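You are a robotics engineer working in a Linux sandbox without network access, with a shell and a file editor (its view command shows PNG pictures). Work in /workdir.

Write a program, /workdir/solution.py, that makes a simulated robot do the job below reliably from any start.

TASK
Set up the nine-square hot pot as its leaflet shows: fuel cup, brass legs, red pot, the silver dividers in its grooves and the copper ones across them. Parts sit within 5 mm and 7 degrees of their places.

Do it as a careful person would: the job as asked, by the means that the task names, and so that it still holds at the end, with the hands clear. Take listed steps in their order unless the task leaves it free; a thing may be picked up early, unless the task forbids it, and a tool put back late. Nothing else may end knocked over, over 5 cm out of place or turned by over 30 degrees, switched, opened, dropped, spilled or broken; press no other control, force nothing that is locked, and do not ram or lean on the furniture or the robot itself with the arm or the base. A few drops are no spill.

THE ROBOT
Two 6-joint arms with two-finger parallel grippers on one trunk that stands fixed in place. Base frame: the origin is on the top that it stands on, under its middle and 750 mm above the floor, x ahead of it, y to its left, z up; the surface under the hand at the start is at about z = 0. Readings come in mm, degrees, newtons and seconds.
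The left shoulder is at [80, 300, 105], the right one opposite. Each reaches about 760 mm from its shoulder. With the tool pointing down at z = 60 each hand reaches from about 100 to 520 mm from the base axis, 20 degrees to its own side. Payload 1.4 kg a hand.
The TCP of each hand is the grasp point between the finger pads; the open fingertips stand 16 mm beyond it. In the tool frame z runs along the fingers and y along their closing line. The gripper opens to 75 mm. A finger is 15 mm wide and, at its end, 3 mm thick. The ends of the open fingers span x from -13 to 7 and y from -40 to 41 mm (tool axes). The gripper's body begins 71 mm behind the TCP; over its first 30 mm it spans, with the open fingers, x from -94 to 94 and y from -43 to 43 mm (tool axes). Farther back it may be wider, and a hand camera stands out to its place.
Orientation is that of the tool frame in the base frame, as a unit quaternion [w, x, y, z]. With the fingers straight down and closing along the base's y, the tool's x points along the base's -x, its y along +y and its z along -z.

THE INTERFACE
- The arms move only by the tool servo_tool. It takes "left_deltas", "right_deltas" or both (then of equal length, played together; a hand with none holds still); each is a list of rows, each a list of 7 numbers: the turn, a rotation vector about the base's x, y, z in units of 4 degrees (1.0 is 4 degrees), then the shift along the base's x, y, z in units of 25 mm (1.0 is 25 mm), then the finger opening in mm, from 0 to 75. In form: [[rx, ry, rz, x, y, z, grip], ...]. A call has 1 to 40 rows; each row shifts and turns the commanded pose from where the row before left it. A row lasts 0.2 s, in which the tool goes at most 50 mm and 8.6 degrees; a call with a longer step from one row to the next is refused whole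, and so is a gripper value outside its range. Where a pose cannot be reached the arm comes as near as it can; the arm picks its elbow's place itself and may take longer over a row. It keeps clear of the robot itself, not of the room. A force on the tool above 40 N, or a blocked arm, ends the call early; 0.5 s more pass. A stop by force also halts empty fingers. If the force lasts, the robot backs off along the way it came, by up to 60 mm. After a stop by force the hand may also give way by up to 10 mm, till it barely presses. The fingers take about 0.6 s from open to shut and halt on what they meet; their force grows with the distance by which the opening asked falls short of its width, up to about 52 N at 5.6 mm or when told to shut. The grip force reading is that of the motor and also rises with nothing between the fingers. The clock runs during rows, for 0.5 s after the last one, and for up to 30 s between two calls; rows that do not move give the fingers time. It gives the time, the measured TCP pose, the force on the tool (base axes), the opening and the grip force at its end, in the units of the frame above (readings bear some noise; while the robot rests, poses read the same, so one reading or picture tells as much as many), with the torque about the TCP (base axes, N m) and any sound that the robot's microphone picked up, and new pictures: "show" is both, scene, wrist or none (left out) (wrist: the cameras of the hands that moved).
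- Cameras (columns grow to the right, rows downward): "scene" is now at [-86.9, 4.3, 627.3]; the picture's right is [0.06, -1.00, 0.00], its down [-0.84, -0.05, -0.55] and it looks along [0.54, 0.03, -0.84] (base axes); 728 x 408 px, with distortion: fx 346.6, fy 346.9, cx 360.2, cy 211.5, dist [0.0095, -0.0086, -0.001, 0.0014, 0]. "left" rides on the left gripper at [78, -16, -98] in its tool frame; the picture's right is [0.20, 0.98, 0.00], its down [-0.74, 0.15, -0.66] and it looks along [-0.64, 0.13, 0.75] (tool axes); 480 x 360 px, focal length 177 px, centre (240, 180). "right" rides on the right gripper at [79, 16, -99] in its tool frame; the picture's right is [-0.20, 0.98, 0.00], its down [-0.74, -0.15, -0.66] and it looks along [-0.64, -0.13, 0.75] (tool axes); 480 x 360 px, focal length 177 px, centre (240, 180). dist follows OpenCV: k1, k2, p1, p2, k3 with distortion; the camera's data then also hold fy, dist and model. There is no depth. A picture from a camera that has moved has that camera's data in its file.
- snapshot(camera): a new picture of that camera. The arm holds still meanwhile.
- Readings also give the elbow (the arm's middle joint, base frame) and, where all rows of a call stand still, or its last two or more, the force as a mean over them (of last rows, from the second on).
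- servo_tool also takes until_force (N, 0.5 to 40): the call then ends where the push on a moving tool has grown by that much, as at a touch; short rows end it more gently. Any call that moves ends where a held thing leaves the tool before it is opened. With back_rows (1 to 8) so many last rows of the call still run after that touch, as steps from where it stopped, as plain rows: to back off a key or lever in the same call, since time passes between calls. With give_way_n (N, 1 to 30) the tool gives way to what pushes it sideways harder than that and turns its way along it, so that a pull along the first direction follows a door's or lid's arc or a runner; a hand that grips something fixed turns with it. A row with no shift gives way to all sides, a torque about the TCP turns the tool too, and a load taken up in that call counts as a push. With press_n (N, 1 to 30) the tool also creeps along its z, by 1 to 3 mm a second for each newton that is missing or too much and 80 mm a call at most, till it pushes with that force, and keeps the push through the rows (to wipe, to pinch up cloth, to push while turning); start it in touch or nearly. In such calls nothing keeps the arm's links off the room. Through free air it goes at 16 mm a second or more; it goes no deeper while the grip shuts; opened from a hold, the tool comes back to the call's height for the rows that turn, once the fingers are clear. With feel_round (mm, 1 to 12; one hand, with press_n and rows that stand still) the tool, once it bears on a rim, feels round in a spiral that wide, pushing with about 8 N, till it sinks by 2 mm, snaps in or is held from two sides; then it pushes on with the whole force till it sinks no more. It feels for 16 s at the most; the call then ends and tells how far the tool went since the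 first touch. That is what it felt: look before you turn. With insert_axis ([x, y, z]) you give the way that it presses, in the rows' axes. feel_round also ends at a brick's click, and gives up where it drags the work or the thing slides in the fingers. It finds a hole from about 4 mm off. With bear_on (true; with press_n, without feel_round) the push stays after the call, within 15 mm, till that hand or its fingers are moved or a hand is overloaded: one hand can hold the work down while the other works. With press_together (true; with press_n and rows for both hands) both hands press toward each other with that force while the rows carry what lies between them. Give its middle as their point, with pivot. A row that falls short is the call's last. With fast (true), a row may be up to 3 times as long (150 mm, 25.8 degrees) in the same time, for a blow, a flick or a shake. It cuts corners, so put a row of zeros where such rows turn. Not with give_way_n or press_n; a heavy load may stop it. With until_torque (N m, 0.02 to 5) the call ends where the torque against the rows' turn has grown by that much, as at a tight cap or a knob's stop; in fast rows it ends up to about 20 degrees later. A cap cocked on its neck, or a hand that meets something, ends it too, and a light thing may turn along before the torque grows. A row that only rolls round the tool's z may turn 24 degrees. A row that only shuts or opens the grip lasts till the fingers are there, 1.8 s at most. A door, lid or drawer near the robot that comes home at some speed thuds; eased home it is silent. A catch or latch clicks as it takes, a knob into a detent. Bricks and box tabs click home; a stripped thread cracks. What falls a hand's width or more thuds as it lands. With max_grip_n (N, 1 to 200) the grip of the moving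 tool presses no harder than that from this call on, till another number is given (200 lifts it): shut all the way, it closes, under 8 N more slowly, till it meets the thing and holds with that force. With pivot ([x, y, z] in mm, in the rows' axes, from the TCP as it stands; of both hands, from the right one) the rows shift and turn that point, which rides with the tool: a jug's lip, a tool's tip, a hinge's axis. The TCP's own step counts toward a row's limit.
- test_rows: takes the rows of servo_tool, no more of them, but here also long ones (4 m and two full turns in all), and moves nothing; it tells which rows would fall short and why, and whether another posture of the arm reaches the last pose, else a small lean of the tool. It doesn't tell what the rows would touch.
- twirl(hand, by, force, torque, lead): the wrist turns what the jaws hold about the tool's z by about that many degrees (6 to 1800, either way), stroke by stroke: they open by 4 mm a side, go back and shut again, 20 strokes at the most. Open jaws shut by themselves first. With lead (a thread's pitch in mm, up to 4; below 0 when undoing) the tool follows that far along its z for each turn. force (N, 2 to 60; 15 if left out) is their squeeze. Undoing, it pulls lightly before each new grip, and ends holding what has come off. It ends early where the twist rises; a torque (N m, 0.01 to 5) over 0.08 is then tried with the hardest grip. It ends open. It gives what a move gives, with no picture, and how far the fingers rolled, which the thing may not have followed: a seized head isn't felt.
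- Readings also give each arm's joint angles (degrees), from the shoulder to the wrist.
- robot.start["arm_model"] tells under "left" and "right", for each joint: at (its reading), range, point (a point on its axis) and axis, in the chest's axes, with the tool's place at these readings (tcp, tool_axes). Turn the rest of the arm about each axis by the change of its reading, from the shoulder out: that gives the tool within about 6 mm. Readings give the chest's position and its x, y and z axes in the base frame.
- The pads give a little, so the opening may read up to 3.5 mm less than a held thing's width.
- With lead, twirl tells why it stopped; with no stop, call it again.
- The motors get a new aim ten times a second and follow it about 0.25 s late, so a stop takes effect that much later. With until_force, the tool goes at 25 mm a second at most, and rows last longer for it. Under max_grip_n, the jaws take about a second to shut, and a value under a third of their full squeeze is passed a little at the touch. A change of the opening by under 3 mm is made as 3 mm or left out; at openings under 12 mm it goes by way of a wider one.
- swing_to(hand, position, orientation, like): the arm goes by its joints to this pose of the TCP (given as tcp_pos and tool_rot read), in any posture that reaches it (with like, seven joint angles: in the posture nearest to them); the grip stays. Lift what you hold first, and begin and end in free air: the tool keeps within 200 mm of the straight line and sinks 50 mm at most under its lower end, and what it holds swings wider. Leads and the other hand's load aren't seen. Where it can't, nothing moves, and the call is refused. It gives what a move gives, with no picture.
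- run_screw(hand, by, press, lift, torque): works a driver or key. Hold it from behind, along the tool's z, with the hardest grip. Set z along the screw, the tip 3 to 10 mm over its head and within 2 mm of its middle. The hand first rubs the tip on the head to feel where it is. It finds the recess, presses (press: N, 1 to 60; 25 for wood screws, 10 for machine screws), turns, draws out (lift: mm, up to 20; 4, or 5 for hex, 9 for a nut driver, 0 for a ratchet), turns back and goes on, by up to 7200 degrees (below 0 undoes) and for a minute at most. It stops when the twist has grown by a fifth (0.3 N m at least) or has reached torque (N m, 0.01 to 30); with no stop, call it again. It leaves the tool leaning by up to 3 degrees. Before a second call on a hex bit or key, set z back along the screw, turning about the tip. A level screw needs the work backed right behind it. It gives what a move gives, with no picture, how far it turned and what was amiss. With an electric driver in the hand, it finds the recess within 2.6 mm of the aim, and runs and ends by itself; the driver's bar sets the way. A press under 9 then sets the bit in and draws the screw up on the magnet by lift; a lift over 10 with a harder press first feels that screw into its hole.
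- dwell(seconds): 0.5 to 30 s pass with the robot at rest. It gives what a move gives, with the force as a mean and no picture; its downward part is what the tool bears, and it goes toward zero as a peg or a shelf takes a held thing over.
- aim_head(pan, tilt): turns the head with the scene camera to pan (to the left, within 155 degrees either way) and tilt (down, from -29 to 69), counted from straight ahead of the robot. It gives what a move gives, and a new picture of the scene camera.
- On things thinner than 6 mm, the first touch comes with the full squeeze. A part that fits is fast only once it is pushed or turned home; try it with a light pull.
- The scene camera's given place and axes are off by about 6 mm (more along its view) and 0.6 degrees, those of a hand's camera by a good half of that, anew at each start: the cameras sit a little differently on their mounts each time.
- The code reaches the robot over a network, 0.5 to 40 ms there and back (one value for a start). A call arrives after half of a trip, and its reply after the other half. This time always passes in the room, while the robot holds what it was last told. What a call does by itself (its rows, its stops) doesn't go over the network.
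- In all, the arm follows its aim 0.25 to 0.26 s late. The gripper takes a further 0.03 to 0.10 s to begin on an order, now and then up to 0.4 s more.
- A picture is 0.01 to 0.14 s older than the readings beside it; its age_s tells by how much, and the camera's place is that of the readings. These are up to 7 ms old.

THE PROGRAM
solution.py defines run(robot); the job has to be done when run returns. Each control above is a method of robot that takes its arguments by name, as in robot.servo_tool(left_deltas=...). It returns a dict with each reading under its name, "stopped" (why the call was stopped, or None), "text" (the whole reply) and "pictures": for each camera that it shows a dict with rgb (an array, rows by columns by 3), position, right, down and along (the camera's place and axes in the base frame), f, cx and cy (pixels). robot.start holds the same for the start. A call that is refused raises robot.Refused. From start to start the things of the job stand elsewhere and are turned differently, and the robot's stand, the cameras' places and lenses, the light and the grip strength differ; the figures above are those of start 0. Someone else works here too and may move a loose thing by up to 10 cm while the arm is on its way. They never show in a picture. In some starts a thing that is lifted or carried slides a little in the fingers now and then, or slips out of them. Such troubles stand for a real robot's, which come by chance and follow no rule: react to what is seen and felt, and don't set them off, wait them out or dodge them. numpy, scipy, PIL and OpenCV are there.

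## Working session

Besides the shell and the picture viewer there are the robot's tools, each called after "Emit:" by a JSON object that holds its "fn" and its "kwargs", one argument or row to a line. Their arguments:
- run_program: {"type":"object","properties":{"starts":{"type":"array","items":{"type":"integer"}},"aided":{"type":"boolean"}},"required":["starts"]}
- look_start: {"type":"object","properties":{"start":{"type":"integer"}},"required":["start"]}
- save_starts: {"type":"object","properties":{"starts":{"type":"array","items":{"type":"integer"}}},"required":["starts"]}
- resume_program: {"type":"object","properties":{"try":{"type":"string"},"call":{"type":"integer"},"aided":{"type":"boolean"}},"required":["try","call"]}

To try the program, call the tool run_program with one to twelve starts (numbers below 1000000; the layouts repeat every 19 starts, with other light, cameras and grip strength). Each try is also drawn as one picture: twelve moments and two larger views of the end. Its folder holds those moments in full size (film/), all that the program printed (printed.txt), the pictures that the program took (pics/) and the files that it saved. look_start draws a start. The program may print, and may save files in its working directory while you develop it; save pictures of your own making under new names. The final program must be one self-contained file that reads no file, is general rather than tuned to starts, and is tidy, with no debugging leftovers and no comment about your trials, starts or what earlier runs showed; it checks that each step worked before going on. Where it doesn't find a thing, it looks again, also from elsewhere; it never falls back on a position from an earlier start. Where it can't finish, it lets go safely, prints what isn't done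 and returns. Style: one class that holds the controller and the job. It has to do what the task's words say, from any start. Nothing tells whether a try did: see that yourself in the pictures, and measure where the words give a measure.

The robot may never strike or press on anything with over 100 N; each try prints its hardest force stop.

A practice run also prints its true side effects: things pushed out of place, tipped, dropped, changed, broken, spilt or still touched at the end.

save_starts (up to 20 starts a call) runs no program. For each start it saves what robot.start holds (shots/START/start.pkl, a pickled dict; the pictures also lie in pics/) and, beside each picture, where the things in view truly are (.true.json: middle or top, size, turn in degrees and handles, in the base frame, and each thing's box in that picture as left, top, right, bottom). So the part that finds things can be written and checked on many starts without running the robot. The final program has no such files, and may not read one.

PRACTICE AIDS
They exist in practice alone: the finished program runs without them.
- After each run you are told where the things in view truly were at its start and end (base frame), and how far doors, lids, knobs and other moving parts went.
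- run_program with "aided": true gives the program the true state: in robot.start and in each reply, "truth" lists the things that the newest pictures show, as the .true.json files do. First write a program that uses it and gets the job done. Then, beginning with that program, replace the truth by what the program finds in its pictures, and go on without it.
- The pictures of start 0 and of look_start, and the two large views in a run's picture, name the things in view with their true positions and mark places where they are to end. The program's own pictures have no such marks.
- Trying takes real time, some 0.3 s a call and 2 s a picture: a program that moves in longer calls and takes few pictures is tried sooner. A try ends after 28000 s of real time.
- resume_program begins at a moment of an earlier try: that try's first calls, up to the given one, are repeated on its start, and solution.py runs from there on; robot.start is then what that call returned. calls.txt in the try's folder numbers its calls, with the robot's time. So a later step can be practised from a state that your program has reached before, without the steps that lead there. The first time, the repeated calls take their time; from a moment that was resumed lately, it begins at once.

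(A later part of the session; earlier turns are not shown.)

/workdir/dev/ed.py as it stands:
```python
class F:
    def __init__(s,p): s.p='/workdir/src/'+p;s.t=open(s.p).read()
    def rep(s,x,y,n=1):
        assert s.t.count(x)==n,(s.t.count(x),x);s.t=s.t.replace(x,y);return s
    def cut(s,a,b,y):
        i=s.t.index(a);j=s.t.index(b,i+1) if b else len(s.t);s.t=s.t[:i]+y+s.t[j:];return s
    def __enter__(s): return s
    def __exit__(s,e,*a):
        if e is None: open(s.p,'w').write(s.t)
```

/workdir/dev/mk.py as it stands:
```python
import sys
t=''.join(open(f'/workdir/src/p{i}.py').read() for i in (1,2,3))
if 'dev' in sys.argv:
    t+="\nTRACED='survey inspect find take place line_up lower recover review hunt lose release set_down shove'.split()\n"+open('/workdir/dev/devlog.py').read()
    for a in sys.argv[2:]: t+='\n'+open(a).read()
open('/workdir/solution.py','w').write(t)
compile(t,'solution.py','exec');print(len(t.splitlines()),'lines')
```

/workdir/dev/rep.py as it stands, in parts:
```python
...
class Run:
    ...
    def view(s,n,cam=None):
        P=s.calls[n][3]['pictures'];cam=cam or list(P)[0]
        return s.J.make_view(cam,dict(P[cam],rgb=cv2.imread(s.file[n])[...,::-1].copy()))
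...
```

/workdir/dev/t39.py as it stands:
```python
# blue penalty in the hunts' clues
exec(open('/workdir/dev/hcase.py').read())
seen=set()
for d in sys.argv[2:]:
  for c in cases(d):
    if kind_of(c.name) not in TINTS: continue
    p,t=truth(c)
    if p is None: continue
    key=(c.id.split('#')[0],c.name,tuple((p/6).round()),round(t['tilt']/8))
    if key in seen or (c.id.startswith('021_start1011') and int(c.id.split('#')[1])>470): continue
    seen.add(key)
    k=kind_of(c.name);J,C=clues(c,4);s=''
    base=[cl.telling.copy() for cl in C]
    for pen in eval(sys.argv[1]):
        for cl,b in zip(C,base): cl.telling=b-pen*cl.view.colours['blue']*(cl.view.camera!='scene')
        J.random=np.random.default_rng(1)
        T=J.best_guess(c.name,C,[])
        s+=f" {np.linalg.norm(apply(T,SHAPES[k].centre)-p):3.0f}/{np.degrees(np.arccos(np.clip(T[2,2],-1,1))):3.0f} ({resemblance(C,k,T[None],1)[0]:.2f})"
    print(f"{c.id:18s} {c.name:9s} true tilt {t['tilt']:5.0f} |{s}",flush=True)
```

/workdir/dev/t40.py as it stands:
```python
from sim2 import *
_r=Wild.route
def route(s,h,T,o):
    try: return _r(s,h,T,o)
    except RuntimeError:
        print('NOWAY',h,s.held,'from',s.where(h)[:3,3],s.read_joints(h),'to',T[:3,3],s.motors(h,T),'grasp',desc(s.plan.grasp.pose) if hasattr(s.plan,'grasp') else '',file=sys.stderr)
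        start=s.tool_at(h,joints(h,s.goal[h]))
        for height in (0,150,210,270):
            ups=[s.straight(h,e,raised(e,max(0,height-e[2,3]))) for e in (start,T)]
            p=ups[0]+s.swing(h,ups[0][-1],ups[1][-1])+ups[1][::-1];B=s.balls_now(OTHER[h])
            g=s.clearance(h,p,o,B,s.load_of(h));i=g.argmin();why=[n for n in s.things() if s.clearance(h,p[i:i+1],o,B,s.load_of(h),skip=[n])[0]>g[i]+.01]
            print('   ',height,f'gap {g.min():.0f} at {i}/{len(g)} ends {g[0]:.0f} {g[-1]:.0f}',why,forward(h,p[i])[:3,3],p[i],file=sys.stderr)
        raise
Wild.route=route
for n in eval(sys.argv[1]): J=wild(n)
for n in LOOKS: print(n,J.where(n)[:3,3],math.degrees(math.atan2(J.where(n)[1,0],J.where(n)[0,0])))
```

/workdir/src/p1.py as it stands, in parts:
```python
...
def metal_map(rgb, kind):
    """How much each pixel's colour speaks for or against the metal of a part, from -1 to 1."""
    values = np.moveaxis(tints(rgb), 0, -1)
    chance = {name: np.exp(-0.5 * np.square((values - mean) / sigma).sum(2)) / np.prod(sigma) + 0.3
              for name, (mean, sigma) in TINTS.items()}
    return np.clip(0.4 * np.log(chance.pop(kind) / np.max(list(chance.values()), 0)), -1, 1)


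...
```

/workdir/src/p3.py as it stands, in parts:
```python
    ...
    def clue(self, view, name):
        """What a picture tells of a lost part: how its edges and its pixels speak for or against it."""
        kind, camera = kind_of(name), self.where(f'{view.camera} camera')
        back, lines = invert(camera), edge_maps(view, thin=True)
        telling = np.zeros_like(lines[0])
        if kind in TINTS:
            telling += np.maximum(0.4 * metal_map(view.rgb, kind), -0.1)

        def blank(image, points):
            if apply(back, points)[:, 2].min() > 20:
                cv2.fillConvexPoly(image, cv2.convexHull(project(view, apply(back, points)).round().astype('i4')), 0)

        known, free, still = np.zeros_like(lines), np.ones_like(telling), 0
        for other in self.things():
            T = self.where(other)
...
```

```bash
cd /workdir/dev; python t40.py "[291]"; cd ..; timeout 520 python dev/t39.py "(0,0.5)" 021_start1007 021_start1010 021_start1012
```

```text
291/6 cup:l leg:l leg:r leg:r leg:r pot:l sil:r sil:l [!the left arm has no clear way] cop:l cop:l | gap 1 40s
plate [316.   61.4   0. ] 9.834035011609163
pot [316.   61.4  88. ] 9.834035011609163
cup [316.   61.4  12. ] 9.834035011609163
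rack [ 250.2 -202.5    0. ] -76.2353199350615
021_start1007#197  leg 3     true tilt    70 |   1/ 70 (1.11)   1/ 70 (1.08)
021_start1007#415  copper 1  true tilt     6 |   1/  5 (0.98)   1/  5 (0.98)
021_start1010#143  leg 1     true tilt    82 |   2/ 81 (1.43)   1/ 81 (1.44)
021_start1010#223  leg 3     true tilt    78 |   1/ 76 (1.58)   2/ 77 (1.55)
021_start1010#412  copper 2  true tilt     4 |   4/  2 (0.68)   3/  1 (0.68)
021_start1012#108  leg 1     true tilt    90 |   0/ 89 (2.07)   1/ 90 (2.07)
021_start1012#136  leg 3     true tilt    84 |   0/ 84 (2.53)   1/ 83 (2.38)NOWAY left {'left': 'silver 1', 'right': None} from [ 158.1 -221.3   76.3] [79.3 47.3 51.2 61.  91.7  4.8] to [308.4  93.5 207.1] [ 43.9   4.   82.9  81.4 110.8  52.8] grasp 
    0 gap -2 at 19/32 ends 2 19 ['pot'] [281.9 -14.  149.9] [ 57.6  17.5  78.5  67.4 105.2  35.1]
    150 gap -2 at 25/37 ends 2 19 ['pot'] [281.4  -8.4 175.5] [ 57.3  17.6  72.4  73.5 105.4  35.6]
    210 gap -1 at 2/41 ends 2 19 [] [ 155.7 -199.4   85.7] [79.3 48.4 44.8 66.3 91.7  4.8]
    270 gap -1 at 2/53 ends 2 19 [] [ 155.7 -199.4   86. ] [79.3 48.4 44.7 66.4 91.7  4.8]
```

```bash
cd /workdir; sed -i "s/\*(cl.view.camera!='scene')//" dev/t39.py; timeout 570 python dev/t39.py "(0.3,0.6)" 021_start1009 021_start1011 021_start1008;  grep -E "FAIL|\[!|\[cr" /tmp/o1 /tmp/o2 | grep -v "/1 "; wc -l /tmp/o1 /tmp/o2
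```

```text
021_start1009#241  silver 1  true tilt     0 |   2/  1 (0.25)   2/  2 (0.24)
021_start1009#265  silver 1  true tilt     6 |  57/126 (0.46)   4/ 12 (0.44)
021_start1009#328  silver 2  true tilt     0 |   4/  1 (0.57)   4/  1 (0.52)
021_start1009#423  copper 1  true tilt    90 |   4/ 91 (1.95)   4/ 90 (1.95)
021_start1011#335  copper 2  true tilt    40 |  28/  1 (0.34)   4/ 45 (0.25)
021_start1011#354  copper 2  true tilt    48 |   2/ 51 (0.22)   4/ 51 (0.22)
021_start1011#377  copper 2  true tilt    48 |   2/ 50 (0.28)   3/ 50 (0.29)
021_start1011#396  copper 2  true tilt    34 |  26/ 90 (0.33)   7/ 34 (0.21)
021_start1011#453  copper 1  true tilt    90 |   2/ 90 (1.94)   2/ 91 (1.95)
021_start1011#464  copper 2  true tilt    90 | 267/ 23 (0.28) 267/ 23 (0.27)
/tmp/o2:291/6 cup:l leg:l leg:r leg:r leg:r pot:l sil:r sil:l [!the left arm has no clear way] cop:l cop:l | gap 1 26s
   96 /tmp/o1
   95 /tmp/o2
  191 total
```

```bash
cd /workdir; cat > dev/e_14.py <<'EOF'
from ed import *
with F('p3.py') as f:
    f.rep('''telling += np.maximum(0.4 * metal_map(view.rgb, kind), -0.1)''','''telling += np.maximum(0.4 * metal_map(view.rgb, kind), -0.1) - 0.6 * view.colours['blue']''')
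EOF
cd dev; python e_14.py; cd ..; cp -r src bak/src_v6; awk 'length>120{print FILENAME": "FNR": "length}' src/*.py; (timeout 570 python dev/t39.py "(0,)" 015_start1001 015_start1002 015_start1003 > /tmp/a1 2>&1 &  timeout 570 python dev/t39.py "(0,)" 015_start1004 015_start1005 015_start1006 021_start1007 021_start1008 021_start1010 021_start1012 > /tmp/a2 2>&1; wait); cat /tmp/a1 /tmp/a2; python dev/mk.py dev
```

```text
015_start1001#92   leg 2     true tilt     0 |   7/  2 (0.21)
015_start1001#176  leg 1     true tilt     0 |   7/  3 (0.71)
015_start1001#203  leg 1     true tilt     0 |   7/  3 (0.64)
015_start1002#102  leg 4     true tilt     0 |   1/  0 (1.29)
015_start1002#241  silver 2  true tilt    90 |   2/ 90 (1.63)
015_start1003#113  leg 1     true tilt    68 |   1/ 68 (2.26)
015_start1003#137  leg 4     true tilt    78 |   2/ 79 (1.31)
015_start1003#159  leg 4     true tilt    78 |   1/ 78 (1.20)
015_start1004#107  leg 4     true tilt    88 |   1/ 89 (1.69)
015_start1004#179  leg 1     true tilt    98 |   1/ 99 (2.89)
015_start1004#247  leg 3     true tilt   106 |   2/105 (1.89)
015_start1004#447  copper 2  true tilt     6 |   2/  5 (0.93)
015_start1004#506  copper 1  true tilt    90 |   2/ 90 (1.95)
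015_start1005#100  leg 2     true tilt    39 |   1/ 39 (1.19)
015_start1005#126  leg 2     true tilt    31 |   4/ 30 (0.53)
015_start1005#188  leg 1     true tilt    31 |   5/ 28 (0.44)
015_start1005#199  leg 2     true tilt    31 |   1/ 31 (0.48)
015_start1005#206  leg 1     true tilt    31 |  29/ 11 (0.05)
015_start1006#106  leg 4     true tilt     0 |   2/  0 (0.88)
015_start1006#193  leg 3     true tilt    45 |   3/ 45 (1.23)
015_start1006#275  silver 2  true tilt    90 |   2/103 (1.62)
021_start1007#197  leg 3     true tilt    70 |   1/ 70 (1.10)
021_start1007#415  copper 1  true tilt     6 |   1/  4 (0.99)
021_start1008#354  silver 2  true tilt     0 |   2/  0 (1.11)
021_start1010#143  leg 1     true tilt    82 |   1/ 80 (1.44)
021_start1010#223  leg 3     true tilt    78 |   2/ 76 (1.58)
021_start1010#412  copper 2  true tilt     4 |   3/  2 (0.67)
021_start1012#108  leg 1     true tilt    90 |   1/ 89 (2.07)
021_start1012#136  leg 3     true tilt    84 |   1/ 83 (2.38)
2059 lines
```

Emit:
{"fn": "run_program", "kwargs": {
  "starts": [57,58,59,60,61,62,44,45,46,47]
}}

```text
start 57: the program ran to its end; ended at 717 s after 396 calls; force stops 0; side effects: none; picture: runs/022_start57/film.png
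truly, at the start (base frame, mm): cast iron stove plate middle [300.0, 35.0, 14.0], turned -116.0 degrees; fuel cup middle [482.0, 125.0, 19.0], turned 88.0 degrees; brass stove leg middle [445.0, -276.0, 54.0], turned -89.0 degrees; brass stove leg middle [443.0, -184.0, 54.0], turned -89.0 degrees; brass stove leg middle [488.0, -275.0, 54.0], turned -89.0 degrees; brass stove leg middle [486.0, -183.0, 54.0], turned -89.0 degrees; red hot pot middle [338.0, 314.0, 32.0], turned -3.0 degrees; silver divider middle [299.0, -233.0, 34.0], turned -89.0 degrees; silver divider middle [334.0, -232.0, 34.0], turned -89.0 degrees; copper divider middle [369.0, -231.0, 34.0], turned -89.0 degrees; copper divider middle [404.0, -231.0, 34.0], turned -89.0 degrees; blue drying rack middle [393.0, -231.0, 11.0], turned -89.0 degrees; end board middle [294.0, -445.0, 24.0], turned -90.0 degrees; square dish middle [387.0, 478.0, 14.0], turned -84.0 degrees; grooved side board middle [390.0, -495.0, 29.0], turned -90.0 degrees; grooved side board middle [342.0, -495.0, 29.0], turned -90.0 degrees
truly, at the end (base frame, mm): cast iron stove plate middle [300.0, 35.0, 14.0], turned -116.0 degrees; brass stove leg middle [227.0, 9.0, 58.0], turned -161.0 degrees; brass stove leg middle [274.0, 108.0, 58.0], turned 109.0 degrees; red hot pot middle [299.0, 35.0, 120.0], turned -26.0 degrees; silver divider middle [313.0, 65.0, 118.0], turned -26.0 degrees; silver divider middle [284.0, 6.0, 118.0], turned -26.0 degrees; copper divider middle [329.0, 21.0, 118.0], turned 64.0 degrees; copper divider middle [269.0, 51.0, 118.0], turned -116.0 degrees; end board middle [294.0, -445.0, 24.0], turned -90.0 degrees; grooved side board middle [342.0, -495.0, 29.0], turned -90.0 degrees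; small triangular dish middle [257.0, 492.0, 14.0], turned -170.0 degrees; end board middle [294.0, -545.0, 24.0], turned -90.0 degrees; green drying rack middle [342.0, -495.0, 1.0], turned -90.0 degrees; grooved side board middle [390.0, -495.0, 29.0], turned -90.0 degrees; ribbed drain board middle [177.0, -500.0, -1.0], turned -86.0 degrees; square dish middle [387.0, 478.0, 14.0], turned -84.0 degrees
The hot pot is set up.
cpu 78.334693603 calls 396 t 716.8

start 58: the program ran to its end; ended at 793 s after 423 calls; force stops 0; side effects: none; picture: runs/022_start58/film.png
truly, at the start (base frame, mm): cast iron stove plate middle [413.0, 10.0, 14.0], turned -7.0 degrees; fuel cup middle [497.0, 165.0, 19.0], turned 90.0 degrees; brass stove leg middle [361.0, -272.0, 54.0], turned -90.0 degrees; brass stove leg middle [362.0, -180.0, 54.0], turned -90.0 degrees; brass stove leg middle [404.0, -272.0, 54.0], turned -90.0 degrees; brass stove leg middle [405.0, -180.0, 54.0], turned -90.0 degrees; red hot pot middle [308.0, 268.0, 32.0], turned 1.0 degrees; silver divider middle [216.0, -225.0, 34.0], turned -90.0 degrees; silver divider middle [251.0, -225.0, 34.0], turned -90.0 degrees; copper divider middle [286.0, -225.0, 34.0], turned -90.0 degrees; copper divider middle [321.0, -225.0, 34.0], turned -90.0 degrees; blue drying rack middle [310.0, -225.0, 11.0], turned -90.0 degrees; end board middle [294.0, -445.0, 24.0], turned -90.0 degrees; square dish middle [387.0, 478.0, 14.0], turned -84.0 degrees; grooved side board middle [390.0, -495.0, 29.0], turned -90.0 degrees; grooved side board middle [342.0, -495.0, 29.0], turned -90.0 degrees
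truly, at the end (base frame, mm): cast iron stove plate middle [413.0, 10.0, 14.0], turned -7.0 degrees; brass stove leg middle [365.0, 71.0, 58.0], turned 128.0 degrees; brass stove leg middle [352.0, -38.0, 58.0], turned -142.0 degrees; red hot pot middle [411.0, 11.0, 120.0], turned -8.0 degrees; silver divider middle [416.0, 44.0, 118.0], turned -8.0 degrees; silver divider middle [407.0, -22.0, 118.0], turned -8.0 degrees; copper divider middle [379.0, 16.0, 118.0], turned -98.0 degrees; copper divider middle [445.0, 7.0, 118.0], turned 82.0 degrees; end board middle [294.0, -445.0, 24.0], turned -90.0 degrees; small triangular dish middle [257.0, 492.0, 14.0], turned -170.0 degrees; grooved side board middle [342.0, -495.0, 29.0], turned -90.0 degrees; end board middle [294.0, -545.0, 24.0], turned -90.0 degrees; green drying rack middle [342.0, -495.0, 1.0], turned -90.0 degrees; grooved side board middle [390.0, -495.0, 29.0], turned -90.0 degrees; ribbed drain board middle [177.0, -500.0, -1.0], turned -86.0 degrees; square dish middle [387.0, 478.0, 14.0], turned -84.0 degrees
The hot pot is set up.
cpu 83.443827338 calls 423 t 793.1

start 59: the program ran to its end; ended at 680 s after 366 calls; force stops 0; side effects: none; picture: runs/022_start59/film.png
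truly, at the start (base frame, mm): cast iron stove plate middle [236.0, 2.0, 14.0], turned -179.0 degrees; fuel cup middle [464.0, 25.0, 19.0], turned -43.0 degrees; brass stove leg middle [462.0, -273.0, 54.0], turned -86.0 degrees; brass stove leg middle [455.0, -181.0, 54.0], turned -86.0 degrees; brass stove leg middle [505.0, -269.0, 54.0], turned -86.0 degrees; brass stove leg middle [498.0, -178.0, 54.0], turned -86.0 degrees; red hot pot middle [265.0, 236.0, 32.0], turned 1.0 degrees; silver divider middle [314.0, -238.0, 34.0], turned -86.0 degrees; silver divider middle [349.0, -235.0, 34.0], turned -86.0 degrees; copper divider middle [384.0, -232.0, 34.0], turned -86.0 degrees; copper divider middle [418.0, -230.0, 34.0], turned -86.0 degrees; blue drying rack middle [407.0, -230.0, 11.0], turned -86.0 degrees; end board middle [294.0, -445.0, 24.0], turned -90.0 degrees; square dish middle [387.0, 478.0, 14.0], turned -84.0 degrees; grooved side board middle [390.0, -495.0, 29.0], turned -90.0 degrees; grooved side board middle [342.0, -495.0, 29.0], turned -90.0 degrees
truly, at the end (base frame, mm): cast iron stove plate middle [236.0, 2.0, 14.0], turned -179.0 degrees; brass stove leg middle [181.0, 56.0, 58.0], turned 136.0 degrees; brass stove leg middle [183.0, -54.0, 58.0], turned -134.0 degrees; red hot pot middle [235.0, 2.0, 120.0], turned 1.0 degrees; silver divider middle [233.0, 35.0, 118.0], turned -179.0 degrees; silver divider middle [235.0, -31.0, 118.0], turned -179.0 degrees; copper divider middle [201.0, 1.0, 118.0], turned 91.0 degrees; copper divider middle [268.0, 3.0, 118.0], turned 91.0 degrees; end board middle [294.0, -445.0, 24.0], turned -90.0 degrees; small triangular dish middle [257.0, 492.0, 14.0], turned -170.0 degrees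; grooved side board middle [342.0, -495.0, 29.0], turned -90.0 degrees; end board middle [294.0, -545.0, 24.0], turned -90.0 degrees; green drying rack middle [342.0, -495.0, 1.0], turned -90.0 degrees; grooved side board middle [390.0, -495.0, 29.0], turned -90.0 degrees; ribbed drain board middle [177.0, -500.0, -1.0], turned -86.0 degrees; square dish middle [387.0, 478.0, 14.0], turned -84.0 degrees
The hot pot is set up.
cpu 80.872031792 calls 366 t 680.3

start 60: the program ran to its end; ended at 710 s after 385 calls; force stops 0; side effects: none; picture: runs/022_start60/film.png
truly, at the start (base frame, mm): cast iron stove plate middle [213.0, -10.0, 14.0], turned -32.0 degrees; fuel cup middle [432.0, 23.0, 19.0], turned 83.0 degrees; brass stove leg middle [377.0, -314.0, 54.0], turned -88.0 degrees; brass stove leg middle [374.0, -222.0, 54.0], turned -88.0 degrees; brass stove leg middle [420.0, -313.0, 54.0], turned -88.0 degrees; brass stove leg middle [417.0, -221.0, 54.0], turned -88.0 degrees; red hot pot middle [331.0, 266.0, 32.0], turned 2.0 degrees; silver divider middle [231.0, -272.0, 34.0], turned -88.0 degrees; silver divider middle [266.0, -271.0, 34.0], turned -88.0 degrees; copper divider middle [301.0, -270.0, 34.0], turned -88.0 degrees; copper divider middle [336.0, -269.0, 34.0], turned -88.0 degrees; blue drying rack middle [325.0, -269.0, 11.0], turned -88.0 degrees; square dish middle [337.0, 428.0, 14.0], turned -84.0 degrees; small triangular dish middle [447.0, 480.0, 14.0], turned -82.0 degrees; end board middle [244.0, -495.0, 24.0], turned -90.0 degrees; grooved side board middle [340.0, -545.0, 29.0], turned -90.0 degrees
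truly, at the end (base frame, mm): cast iron stove plate middle [213.0, -10.0, 14.0], turned -32.0 degrees; brass stove leg middle [138.0, -27.0, 58.0], turned -167.0 degrees; brass stove leg middle [196.0, 65.0, 58.0], turned 103.0 degrees; red hot pot middle [213.0, -10.0, 120.0], turned -32.0 degrees; silver divider middle [230.0, 18.0, 118.0], turned -32.0 degrees; silver divider middle [195.0, -38.0, 118.0], turned -32.0 degrees; copper divider middle [184.0, 8.0, 118.0], turned -122.0 degrees; copper divider middle [241.0, -27.0, 118.0], turned -122.0 degrees; end board middle [244.0, -495.0, 24.0], turned -90.0 degrees; grooved side board middle [292.0, -545.0, 29.0], turned -90.0 degrees; small triangular dish middle [207.0, 442.0, 14.0], turned -170.0 degrees; grooved side board middle [340.0, -545.0, 29.0], turned -90.0 degrees; square dish middle [337.0, 428.0, 14.0], turned -84.0 degrees; green drying rack middle [292.0, -545.0, 1.0], turned -90.0 degrees; end board middle [244.0, -595.0, 24.0], turned -90.0 degrees; lacquer tray middle [267.0, 615.0, 9.0], turned -90.0 degrees
The hot pot is set up.
cpu 75.595778031 calls 385 t 709.6

start 61: the program ran to its end; ended at 722 s after 386 calls; force stops 0; side effects: none; picture: runs/022_start61/film.png
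truly, at the start (base frame, mm): cast iron stove plate middle [261.0, 30.0, 14.0], turned 173.0 degrees; fuel cup middle [448.0, 83.0, 19.0], turned 91.0 degrees; brass stove leg middle [395.0, -257.0, 54.0], turned -93.0 degrees; brass stove leg middle [400.0, -165.0, 54.0], turned -93.0 degrees; brass stove leg middle [438.0, -259.0, 54.0], turned -93.0 degrees; brass stove leg middle [443.0, -167.0, 54.0], turned -93.0 degrees; red hot pot middle [258.0, 268.0, 32.0], turned -180.0 degrees; silver divider middle [252.0, -203.0, 34.0], turned -93.0 degrees; silver divider middle [287.0, -205.0, 34.0], turned -93.0 degrees; copper divider middle [322.0, -207.0, 34.0], turned -93.0 degrees; copper divider middle [357.0, -209.0, 34.0], turned -93.0 degrees; blue drying rack middle [346.0, -208.0, 11.0], turned -93.0 degrees; end board middle [294.0, -445.0, 24.0], turned -90.0 degrees; square dish middle [387.0, 478.0, 14.0], turned -84.0 degrees; grooved side board middle [390.0, -495.0, 29.0], turned -90.0 degrees; grooved side board middle [342.0, -495.0, 29.0], turned -90.0 degrees
truly, at the end (base frame, mm): cast iron stove plate middle [261.0, 30.0, 14.0], turned 173.0 degrees; brass stove leg middle [200.0, -18.0, 58.0], turned -142.0 degrees; brass stove leg middle [214.0, 91.0, 58.0], turned 128.0 degrees; red hot pot middle [260.0, 30.0, 120.0], turned 173.0 degrees; silver divider middle [264.0, 63.0, 118.0], turned -8.0 degrees; silver divider middle [255.0, -3.0, 118.0], turned -7.0 degrees; copper divider middle [293.0, 26.0, 118.0], turned -98.0 degrees; copper divider middle [227.0, 35.0, 118.0], turned -98.0 degrees; end board middle [294.0, -445.0, 24.0], turned -90.0 degrees; small triangular dish middle [257.0, 492.0, 14.0], turned -170.0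 degrees; grooved side board middle [342.0, -495.0, 29.0], turned -90.0 degrees; end board middle [294.0, -545.0, 24.0], turned -90.0 degrees; green drying rack middle [342.0, -495.0, 1.0], turned -90.0 degrees; grooved side board middle [390.0, -495.0, 29.0], turned -90.0 degrees; ribbed drain board middle [177.0, -500.0, -1.0], turned -86.0 degrees; square dish middle [387.0, 478.0, 14.0], turned -84.0 degrees
The hot pot is set up.
cpu 80.570348825 calls 386 t 721.6

start 62: the program ran to its end; ended at 688 s after 386 calls; force stops 0; side effects: none; picture: runs/022_start62/film.png
truly, at the start (base frame, mm): cast iron stove plate middle [329.0, 70.0, 14.0], turned -88.0 degrees; fuel cup middle [484.0, 108.0, 19.0], turned 103.0 degrees; brass stove leg middle [407.0, -214.0, 54.0], turned -74.0 degrees; brass stove leg middle [382.0, -126.0, 54.0], turned -74.0 degrees; brass stove leg middle [448.0, -202.0, 54.0], turned -74.0 degrees; brass stove leg middle [423.0, -114.0, 54.0], turned -74.0 degrees; red hot pot middle [323.0, 310.0, 32.0], turned 5.0 degrees; silver divider middle [255.0, -210.0, 34.0], turned -74.0 degrees; silver divider middle [289.0, -200.0, 34.0], turned -74.0 degrees; copper divider middle [322.0, -190.0, 34.0], turned -74.0 degrees; copper divider middle [356.0, -181.0, 34.0], turned -74.0 degrees; blue drying rack middle [345.0, -184.0, 11.0], turned -74.0 degrees; end board middle [294.0, -445.0, 24.0], turned -90.0 degrees; square dish middle [387.0, 478.0, 14.0], turned -84.0 degrees; grooved side board middle [390.0, -495.0, 29.0], turned -90.0 degrees; grooved side board middle [342.0, -495.0, 29.0], turned -90.0 degrees
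truly, at the end (base frame, mm): cast iron stove plate middle [329.0, 70.0, 14.0], turned -88.0 degrees; brass stove leg middle [273.0, 123.0, 58.0], turned 136.0 degrees; brass stove leg middle [276.0, 14.0, 58.0], turned -134.0 degrees; red hot pot middle [327.0, 71.0, 120.0], turned 2.0 degrees; silver divider middle [327.0, 38.0, 118.0], turned 2.0 degrees; silver divider middle [325.0, 104.0, 118.0], turned 2.0 degrees; copper divider middle [293.0, 69.0, 118.0], turned -88.0 degrees; copper divider middle [359.0, 73.0, 118.0], turned -88.0 degrees; end board middle [294.0, -445.0, 24.0], turned -90.0 degrees; small triangular dish middle [257.0, 492.0, 14.0], turned -170.0 degrees; grooved side board middle [342.0, -495.0, 29.0], turned -90.0 degrees; end board middle [294.0, -545.0, 24.0], turned -90.0 degrees; green drying rack middle [342.0, -495.0, 1.0], turned -90.0 degrees; grooved side board middle [390.0, -495.0, 29.0], turned -90.0 degrees; ribbed drain board middle [177.0, -500.0, -1.0], turned -86.0 degrees; square dish middle [387.0, 478.0, 14.0], turned -84.0 degrees
The hot pot is set up.
cpu 81.550558638 calls 386 t 687.7

start 44: the program ran to its end; ended at 680 s after 374 calls; force stops 0; side effects: none; picture: runs/022_start44/film.png
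truly, at the start (base frame, mm): cast iron stove plate middle [326.0, 56.0, 14.0], turned 8.0 degrees; fuel cup middle [489.0, 152.0, 19.0], turned 88.0 degrees; brass stove leg middle [325.0, -233.0, 54.0], turned -74.0 degrees; brass stove leg middle [299.0, -145.0, 54.0], turned -74.0 degrees; brass stove leg middle [366.0, -221.0, 54.0], turned -74.0 degrees; brass stove leg middle [341.0, -133.0, 54.0], turned -74.0 degrees; red hot pot middle [383.0, 303.0, 32.0], turned 0.0 degrees; silver divider middle [172.0, -228.0, 34.0], turned -74.0 degrees; silver divider middle [206.0, -219.0, 34.0], turned -74.0 degrees; copper divider middle [240.0, -209.0, 34.0], turned -74.0 degrees; copper divider middle [273.0, -199.0, 34.0], turned -74.0 degrees; blue drying rack middle [263.0, -203.0, 11.0], turned -74.0 degrees; end board middle [294.0, -445.0, 24.0], turned -90.0 degrees; square dish middle [387.0, 478.0, 14.0], turned -84.0 degrees; grooved side board middle [390.0, -495.0, 29.0], turned -90.0 degrees; grooved side board middle [342.0, -495.0, 29.0], turned -90.0 degrees
truly, at the end (base frame, mm): cast iron stove plate middle [326.0, 56.0, 14.0], turned 8.0 degrees; brass stove leg middle [280.0, -6.0, 58.0], turned -127.0 degrees; brass stove leg middle [265.0, 102.0, 58.0], turned 143.0 degrees; red hot pot middle [326.0, 54.0, 120.0], turned -82.0 degrees; silver divider middle [293.0, 51.0, 118.0], turned -82.0 degrees; silver divider middle [359.0, 60.0, 118.0], turned -82.0 degrees; copper divider middle [322.0, 88.0, 118.0], turned 8.0 degrees; copper divider middle [330.0, 23.0, 118.0], turned -173.0 degrees; end board middle [294.0, -445.0, 24.0], turned -90.0 degrees; grooved side board middle [342.0, -495.0, 29.0], turned -90.0 degrees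; small triangular dish middle [257.0, 492.0, 14.0], turned -170.0 degrees; end board middle [294.0, -545.0, 24.0], turned -90.0 degrees; green drying rack middle [342.0, -495.0, 1.0], turned -90.0 degrees; grooved side board middle [390.0, -495.0, 29.0], turned -90.0 degrees; ribbed drain board middle [177.0, -500.0, -1.0], turned -86.0 degrees; square dish middle [387.0, 478.0, 14.0], turned -84.0 degrees
The hot pot is set up.
cpu 79.999656946 calls 374 t 679.8

start 45: the program ran to its end; ended at 623 s after 345 calls; force stops 0; side effects: none; picture: runs/022_start45/film.png
truly, at the start (base frame, mm): cast iron stove plate middle [298.0, -123.0, 14.0], turned -98.0 degrees; fuel cup middle [483.0, -97.0, 19.0], turned 77.0 degrees; brass stove leg middle [335.0, -420.0, 54.0], turned -86.0 degrees; brass stove leg middle [329.0, -328.0, 54.0], turned -86.0 degrees; brass stove leg middle [378.0, -417.0, 54.0], turned -86.0 degrees; brass stove leg middle [372.0, -325.0, 54.0], turned -86.0 degrees; red hot pot middle [302.0, 127.0, 32.0], turned 6.0 degrees; silver divider middle [187.0, -383.0, 34.0], turned -86.0 degrees; silver divider middle [222.0, -380.0, 34.0], turned -86.0 degrees; copper divider middle [257.0, -378.0, 34.0], turned -86.0 degrees; copper divider middle [292.0, -376.0, 34.0], turned -86.0 degrees; square dish middle [387.0, 328.0, 14.0], turned -84.0 degrees; small triangular dish middle [497.0, 380.0, 14.0], turned -82.0 degrees; ribbed drain board middle [177.0, -650.0, -1.0], turned -86.0 degrees; end board middle [294.0, -595.0, 24.0], turned -90.0 degrees; small triangular dish middle [257.0, 342.0, 14.0], turned -170.0 degrees
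truly, at the end (base frame, mm): cast iron stove plate middle [298.0, -123.0, 14.0], turned -98.0 degrees; brass stove leg middle [252.0, -61.0, 58.0], turned 127.0 degrees; brass stove leg middle [237.0, -169.0, 58.0], turned -143.0 degrees; red hot pot middle [297.0, -122.0, 120.0], turned -9.0 degrees; silver divider middle [303.0, -90.0, 118.0], turned -9.0 degrees; silver divider middle [292.0, -155.0, 118.0], turned -9.0 degrees; copper divider middle [330.0, -127.0, 118.0], turned 82.0 degrees; copper divider middle [265.0, -118.0, 118.0], turned -99.0 degrees; lacquer tray middle [317.0, 515.0, 9.0], turned -90.0 degrees; blue drying rack middle [281.0, -377.0, 11.0], turned -86.0 degrees; small triangular dish middle [257.0, 342.0, 14.0], turned -170.0 degrees; end board middle [294.0, -595.0, 24.0], turned -90.0 degrees; square dish middle [387.0, 328.0, 14.0], turned -84.0 degrees; grooved side board middle [342.0, -645.0, 29.0], turned -90.0 degrees; green drying rack middle [342.0, -645.0, 1.0], turned -90.0 degrees; grooved side board middle [390.0, -645.0, 29.0], turned -90.0 degrees
The hot pot is set up.
cpu 77.109760542 calls 345 t 622.6

start 46: the program ran to its end; ended at 654 s after 349 calls; force stops 0; side effects: none; picture: runs/022_start46/film.png
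truly, at the start (base frame, mm): cast iron stove plate middle [249.0, 38.0, 14.0], turned 173.0 degrees; fuel cup middle [444.0, 32.0, 19.0], turned -14.0 degrees; brass stove leg middle [351.0, -250.0, 54.0], turned -79.0 degrees; brass stove leg middle [334.0, -160.0, 54.0], turned -79.0 degrees; brass stove leg middle [393.0, -242.0, 54.0], turned -79.0 degrees; brass stove leg middle [376.0, -152.0, 54.0], turned -79.0 degrees; red hot pot middle [386.0, 284.0, 32.0], turned -2.0 degrees; silver divider middle [200.0, -232.0, 34.0], turned -79.0 degrees; silver divider middle [235.0, -226.0, 34.0], turned -79.0 degrees; copper divider middle [269.0, -219.0, 34.0], turned -79.0 degrees; copper divider middle [303.0, -213.0, 34.0], turned -79.0 degrees; blue drying rack middle [292.0, -215.0, 11.0], turned -79.0 degrees; square dish middle [387.0, 478.0, 14.0], turned -84.0 degrees; end board middle [294.0, -445.0, 24.0], turned -90.0 degrees; grooved side board middle [390.0, -495.0, 29.0], turned -90.0 degrees; grooved side board middle [342.0, -495.0, 29.0], turned -90.0 degrees
truly, at the end (base frame, mm): cast iron stove plate middle [249.0, 38.0, 14.0], turned 173.0 degrees; brass stove leg middle [188.0, -10.0, 58.0], turned -142.0 degrees; brass stove leg middle [201.0, 99.0, 58.0], turned 128.0 degrees; red hot pot middle [247.0, 38.0, 120.0], turned -7.0 degrees; silver divider middle [243.0, 5.0, 118.0], turned -7.0 degrees; silver divider middle [251.0, 70.0, 118.0], turned -7.0 degrees; copper divider middle [214.0, 42.0, 118.0], turned -98.0 degrees; copper divider middle [280.0, 34.0, 118.0], turned -97.0 degrees; end board middle [294.0, -445.0, 24.0], turned -90.0 degrees; small triangular dish middle [257.0, 492.0, 14.0], turned -170.0 degrees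; grooved side board middle [342.0, -495.0, 29.0], turned -90.0 degrees; end board middle [294.0, -545.0, 24.0], turned -90.0 degrees; green drying rack middle [342.0, -495.0, 1.0], turned -90.0 degrees; grooved side board middle [390.0, -495.0, 29.0], turned -90.0 degrees; ribbed drain board middle [177.0, -500.0, -1.0], turned -86.0 degrees; square dish middle [387.0, 478.0, 14.0], turned -84.0 degrees
The hot pot is set up.
cpu 79.699849323 calls 349 t 653.6

start 47: the program ran to its end; ended at 703 s after 394 calls; force stops 0; side effects: none; picture: runs/022_start47/film.png
truly, at the start (base frame, mm): cast iron stove plate middle [237.0, -61.0, 14.0], turned -107.0 degrees; fuel cup middle [432.0, 5.0, 19.0], turned 3.0 degrees; brass stove leg middle [417.0, -359.0, 54.0], turned -84.0 degrees; brass stove leg middle [408.0, -268.0, 54.0], turned -84.0 degrees; brass stove leg middle [460.0, -355.0, 54.0], turned -84.0 degrees; brass stove leg middle [451.0, -264.0, 54.0], turned -84.0 degrees; red hot pot middle [346.0, 195.0, 32.0], turned -1.0 degrees; silver divider middle [268.0, -328.0, 34.0], turned -84.0 degrees; silver divider middle [303.0, -324.0, 34.0], turned -84.0 degrees; copper divider middle [338.0, -321.0, 34.0], turned -84.0 degrees; copper divider middle [373.0, -317.0, 34.0], turned -84.0 degrees; blue drying rack middle [362.0, -318.0, 11.0], turned -84.0 degrees; square dish middle [387.0, 378.0, 14.0], turned -84.0 degrees; small triangular dish middle [497.0, 430.0, 14.0], turned -82.0 degrees; small triangular dish middle [257.0, 392.0, 14.0], turned -170.0 degrees; end board middle [294.0, -545.0, 24.0], turned -90.0 degrees
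truly, at the end (base frame, mm): cast iron stove plate middle [237.0, -61.0, 14.0], turned -107.0 degrees; brass stove leg middle [169.0, -98.0, 58.0], turned -152.0 degrees; brass stove leg middle [201.0, 7.0, 58.0], turned 118.0 degrees; brass stove leg middle [274.0, -129.0, 58.0], turned -62.0 degrees; red hot pot middle [236.0, -60.0, 120.0], turned -18.0 degrees; silver divider middle [247.0, -29.0, 118.0], turned -18.0 degrees; silver divider middle [226.0, -91.0, 118.0], turned 162.0 degrees; copper divider middle [268.0, -70.0, 118.0], turned -108.0 degrees; copper divider middle [205.0, -50.0, 118.0], turned 72.0 degrees; end board middle [294.0, -545.0, 24.0], turned -90.0 degrees; small triangular dish middle [257.0, 392.0, 14.0], turned -170.0 degrees; lacquer tray middle [317.0, 565.0, 9.0], turned -90.0 degrees; grooved side board middle [342.0, -595.0, 29.0], turned -90.0 degrees; square dish middle [387.0, 378.0, 14.0], turned -84.0 degrees; green drying rack middle [342.0, -595.0, 1.0], turned -90.0 degrees; grooved side board middle [390.0, -595.0, 29.0], turned -90.0 degrees
The hot pot is set up.
cpu 81.531632284 calls 394 t 703.4
```

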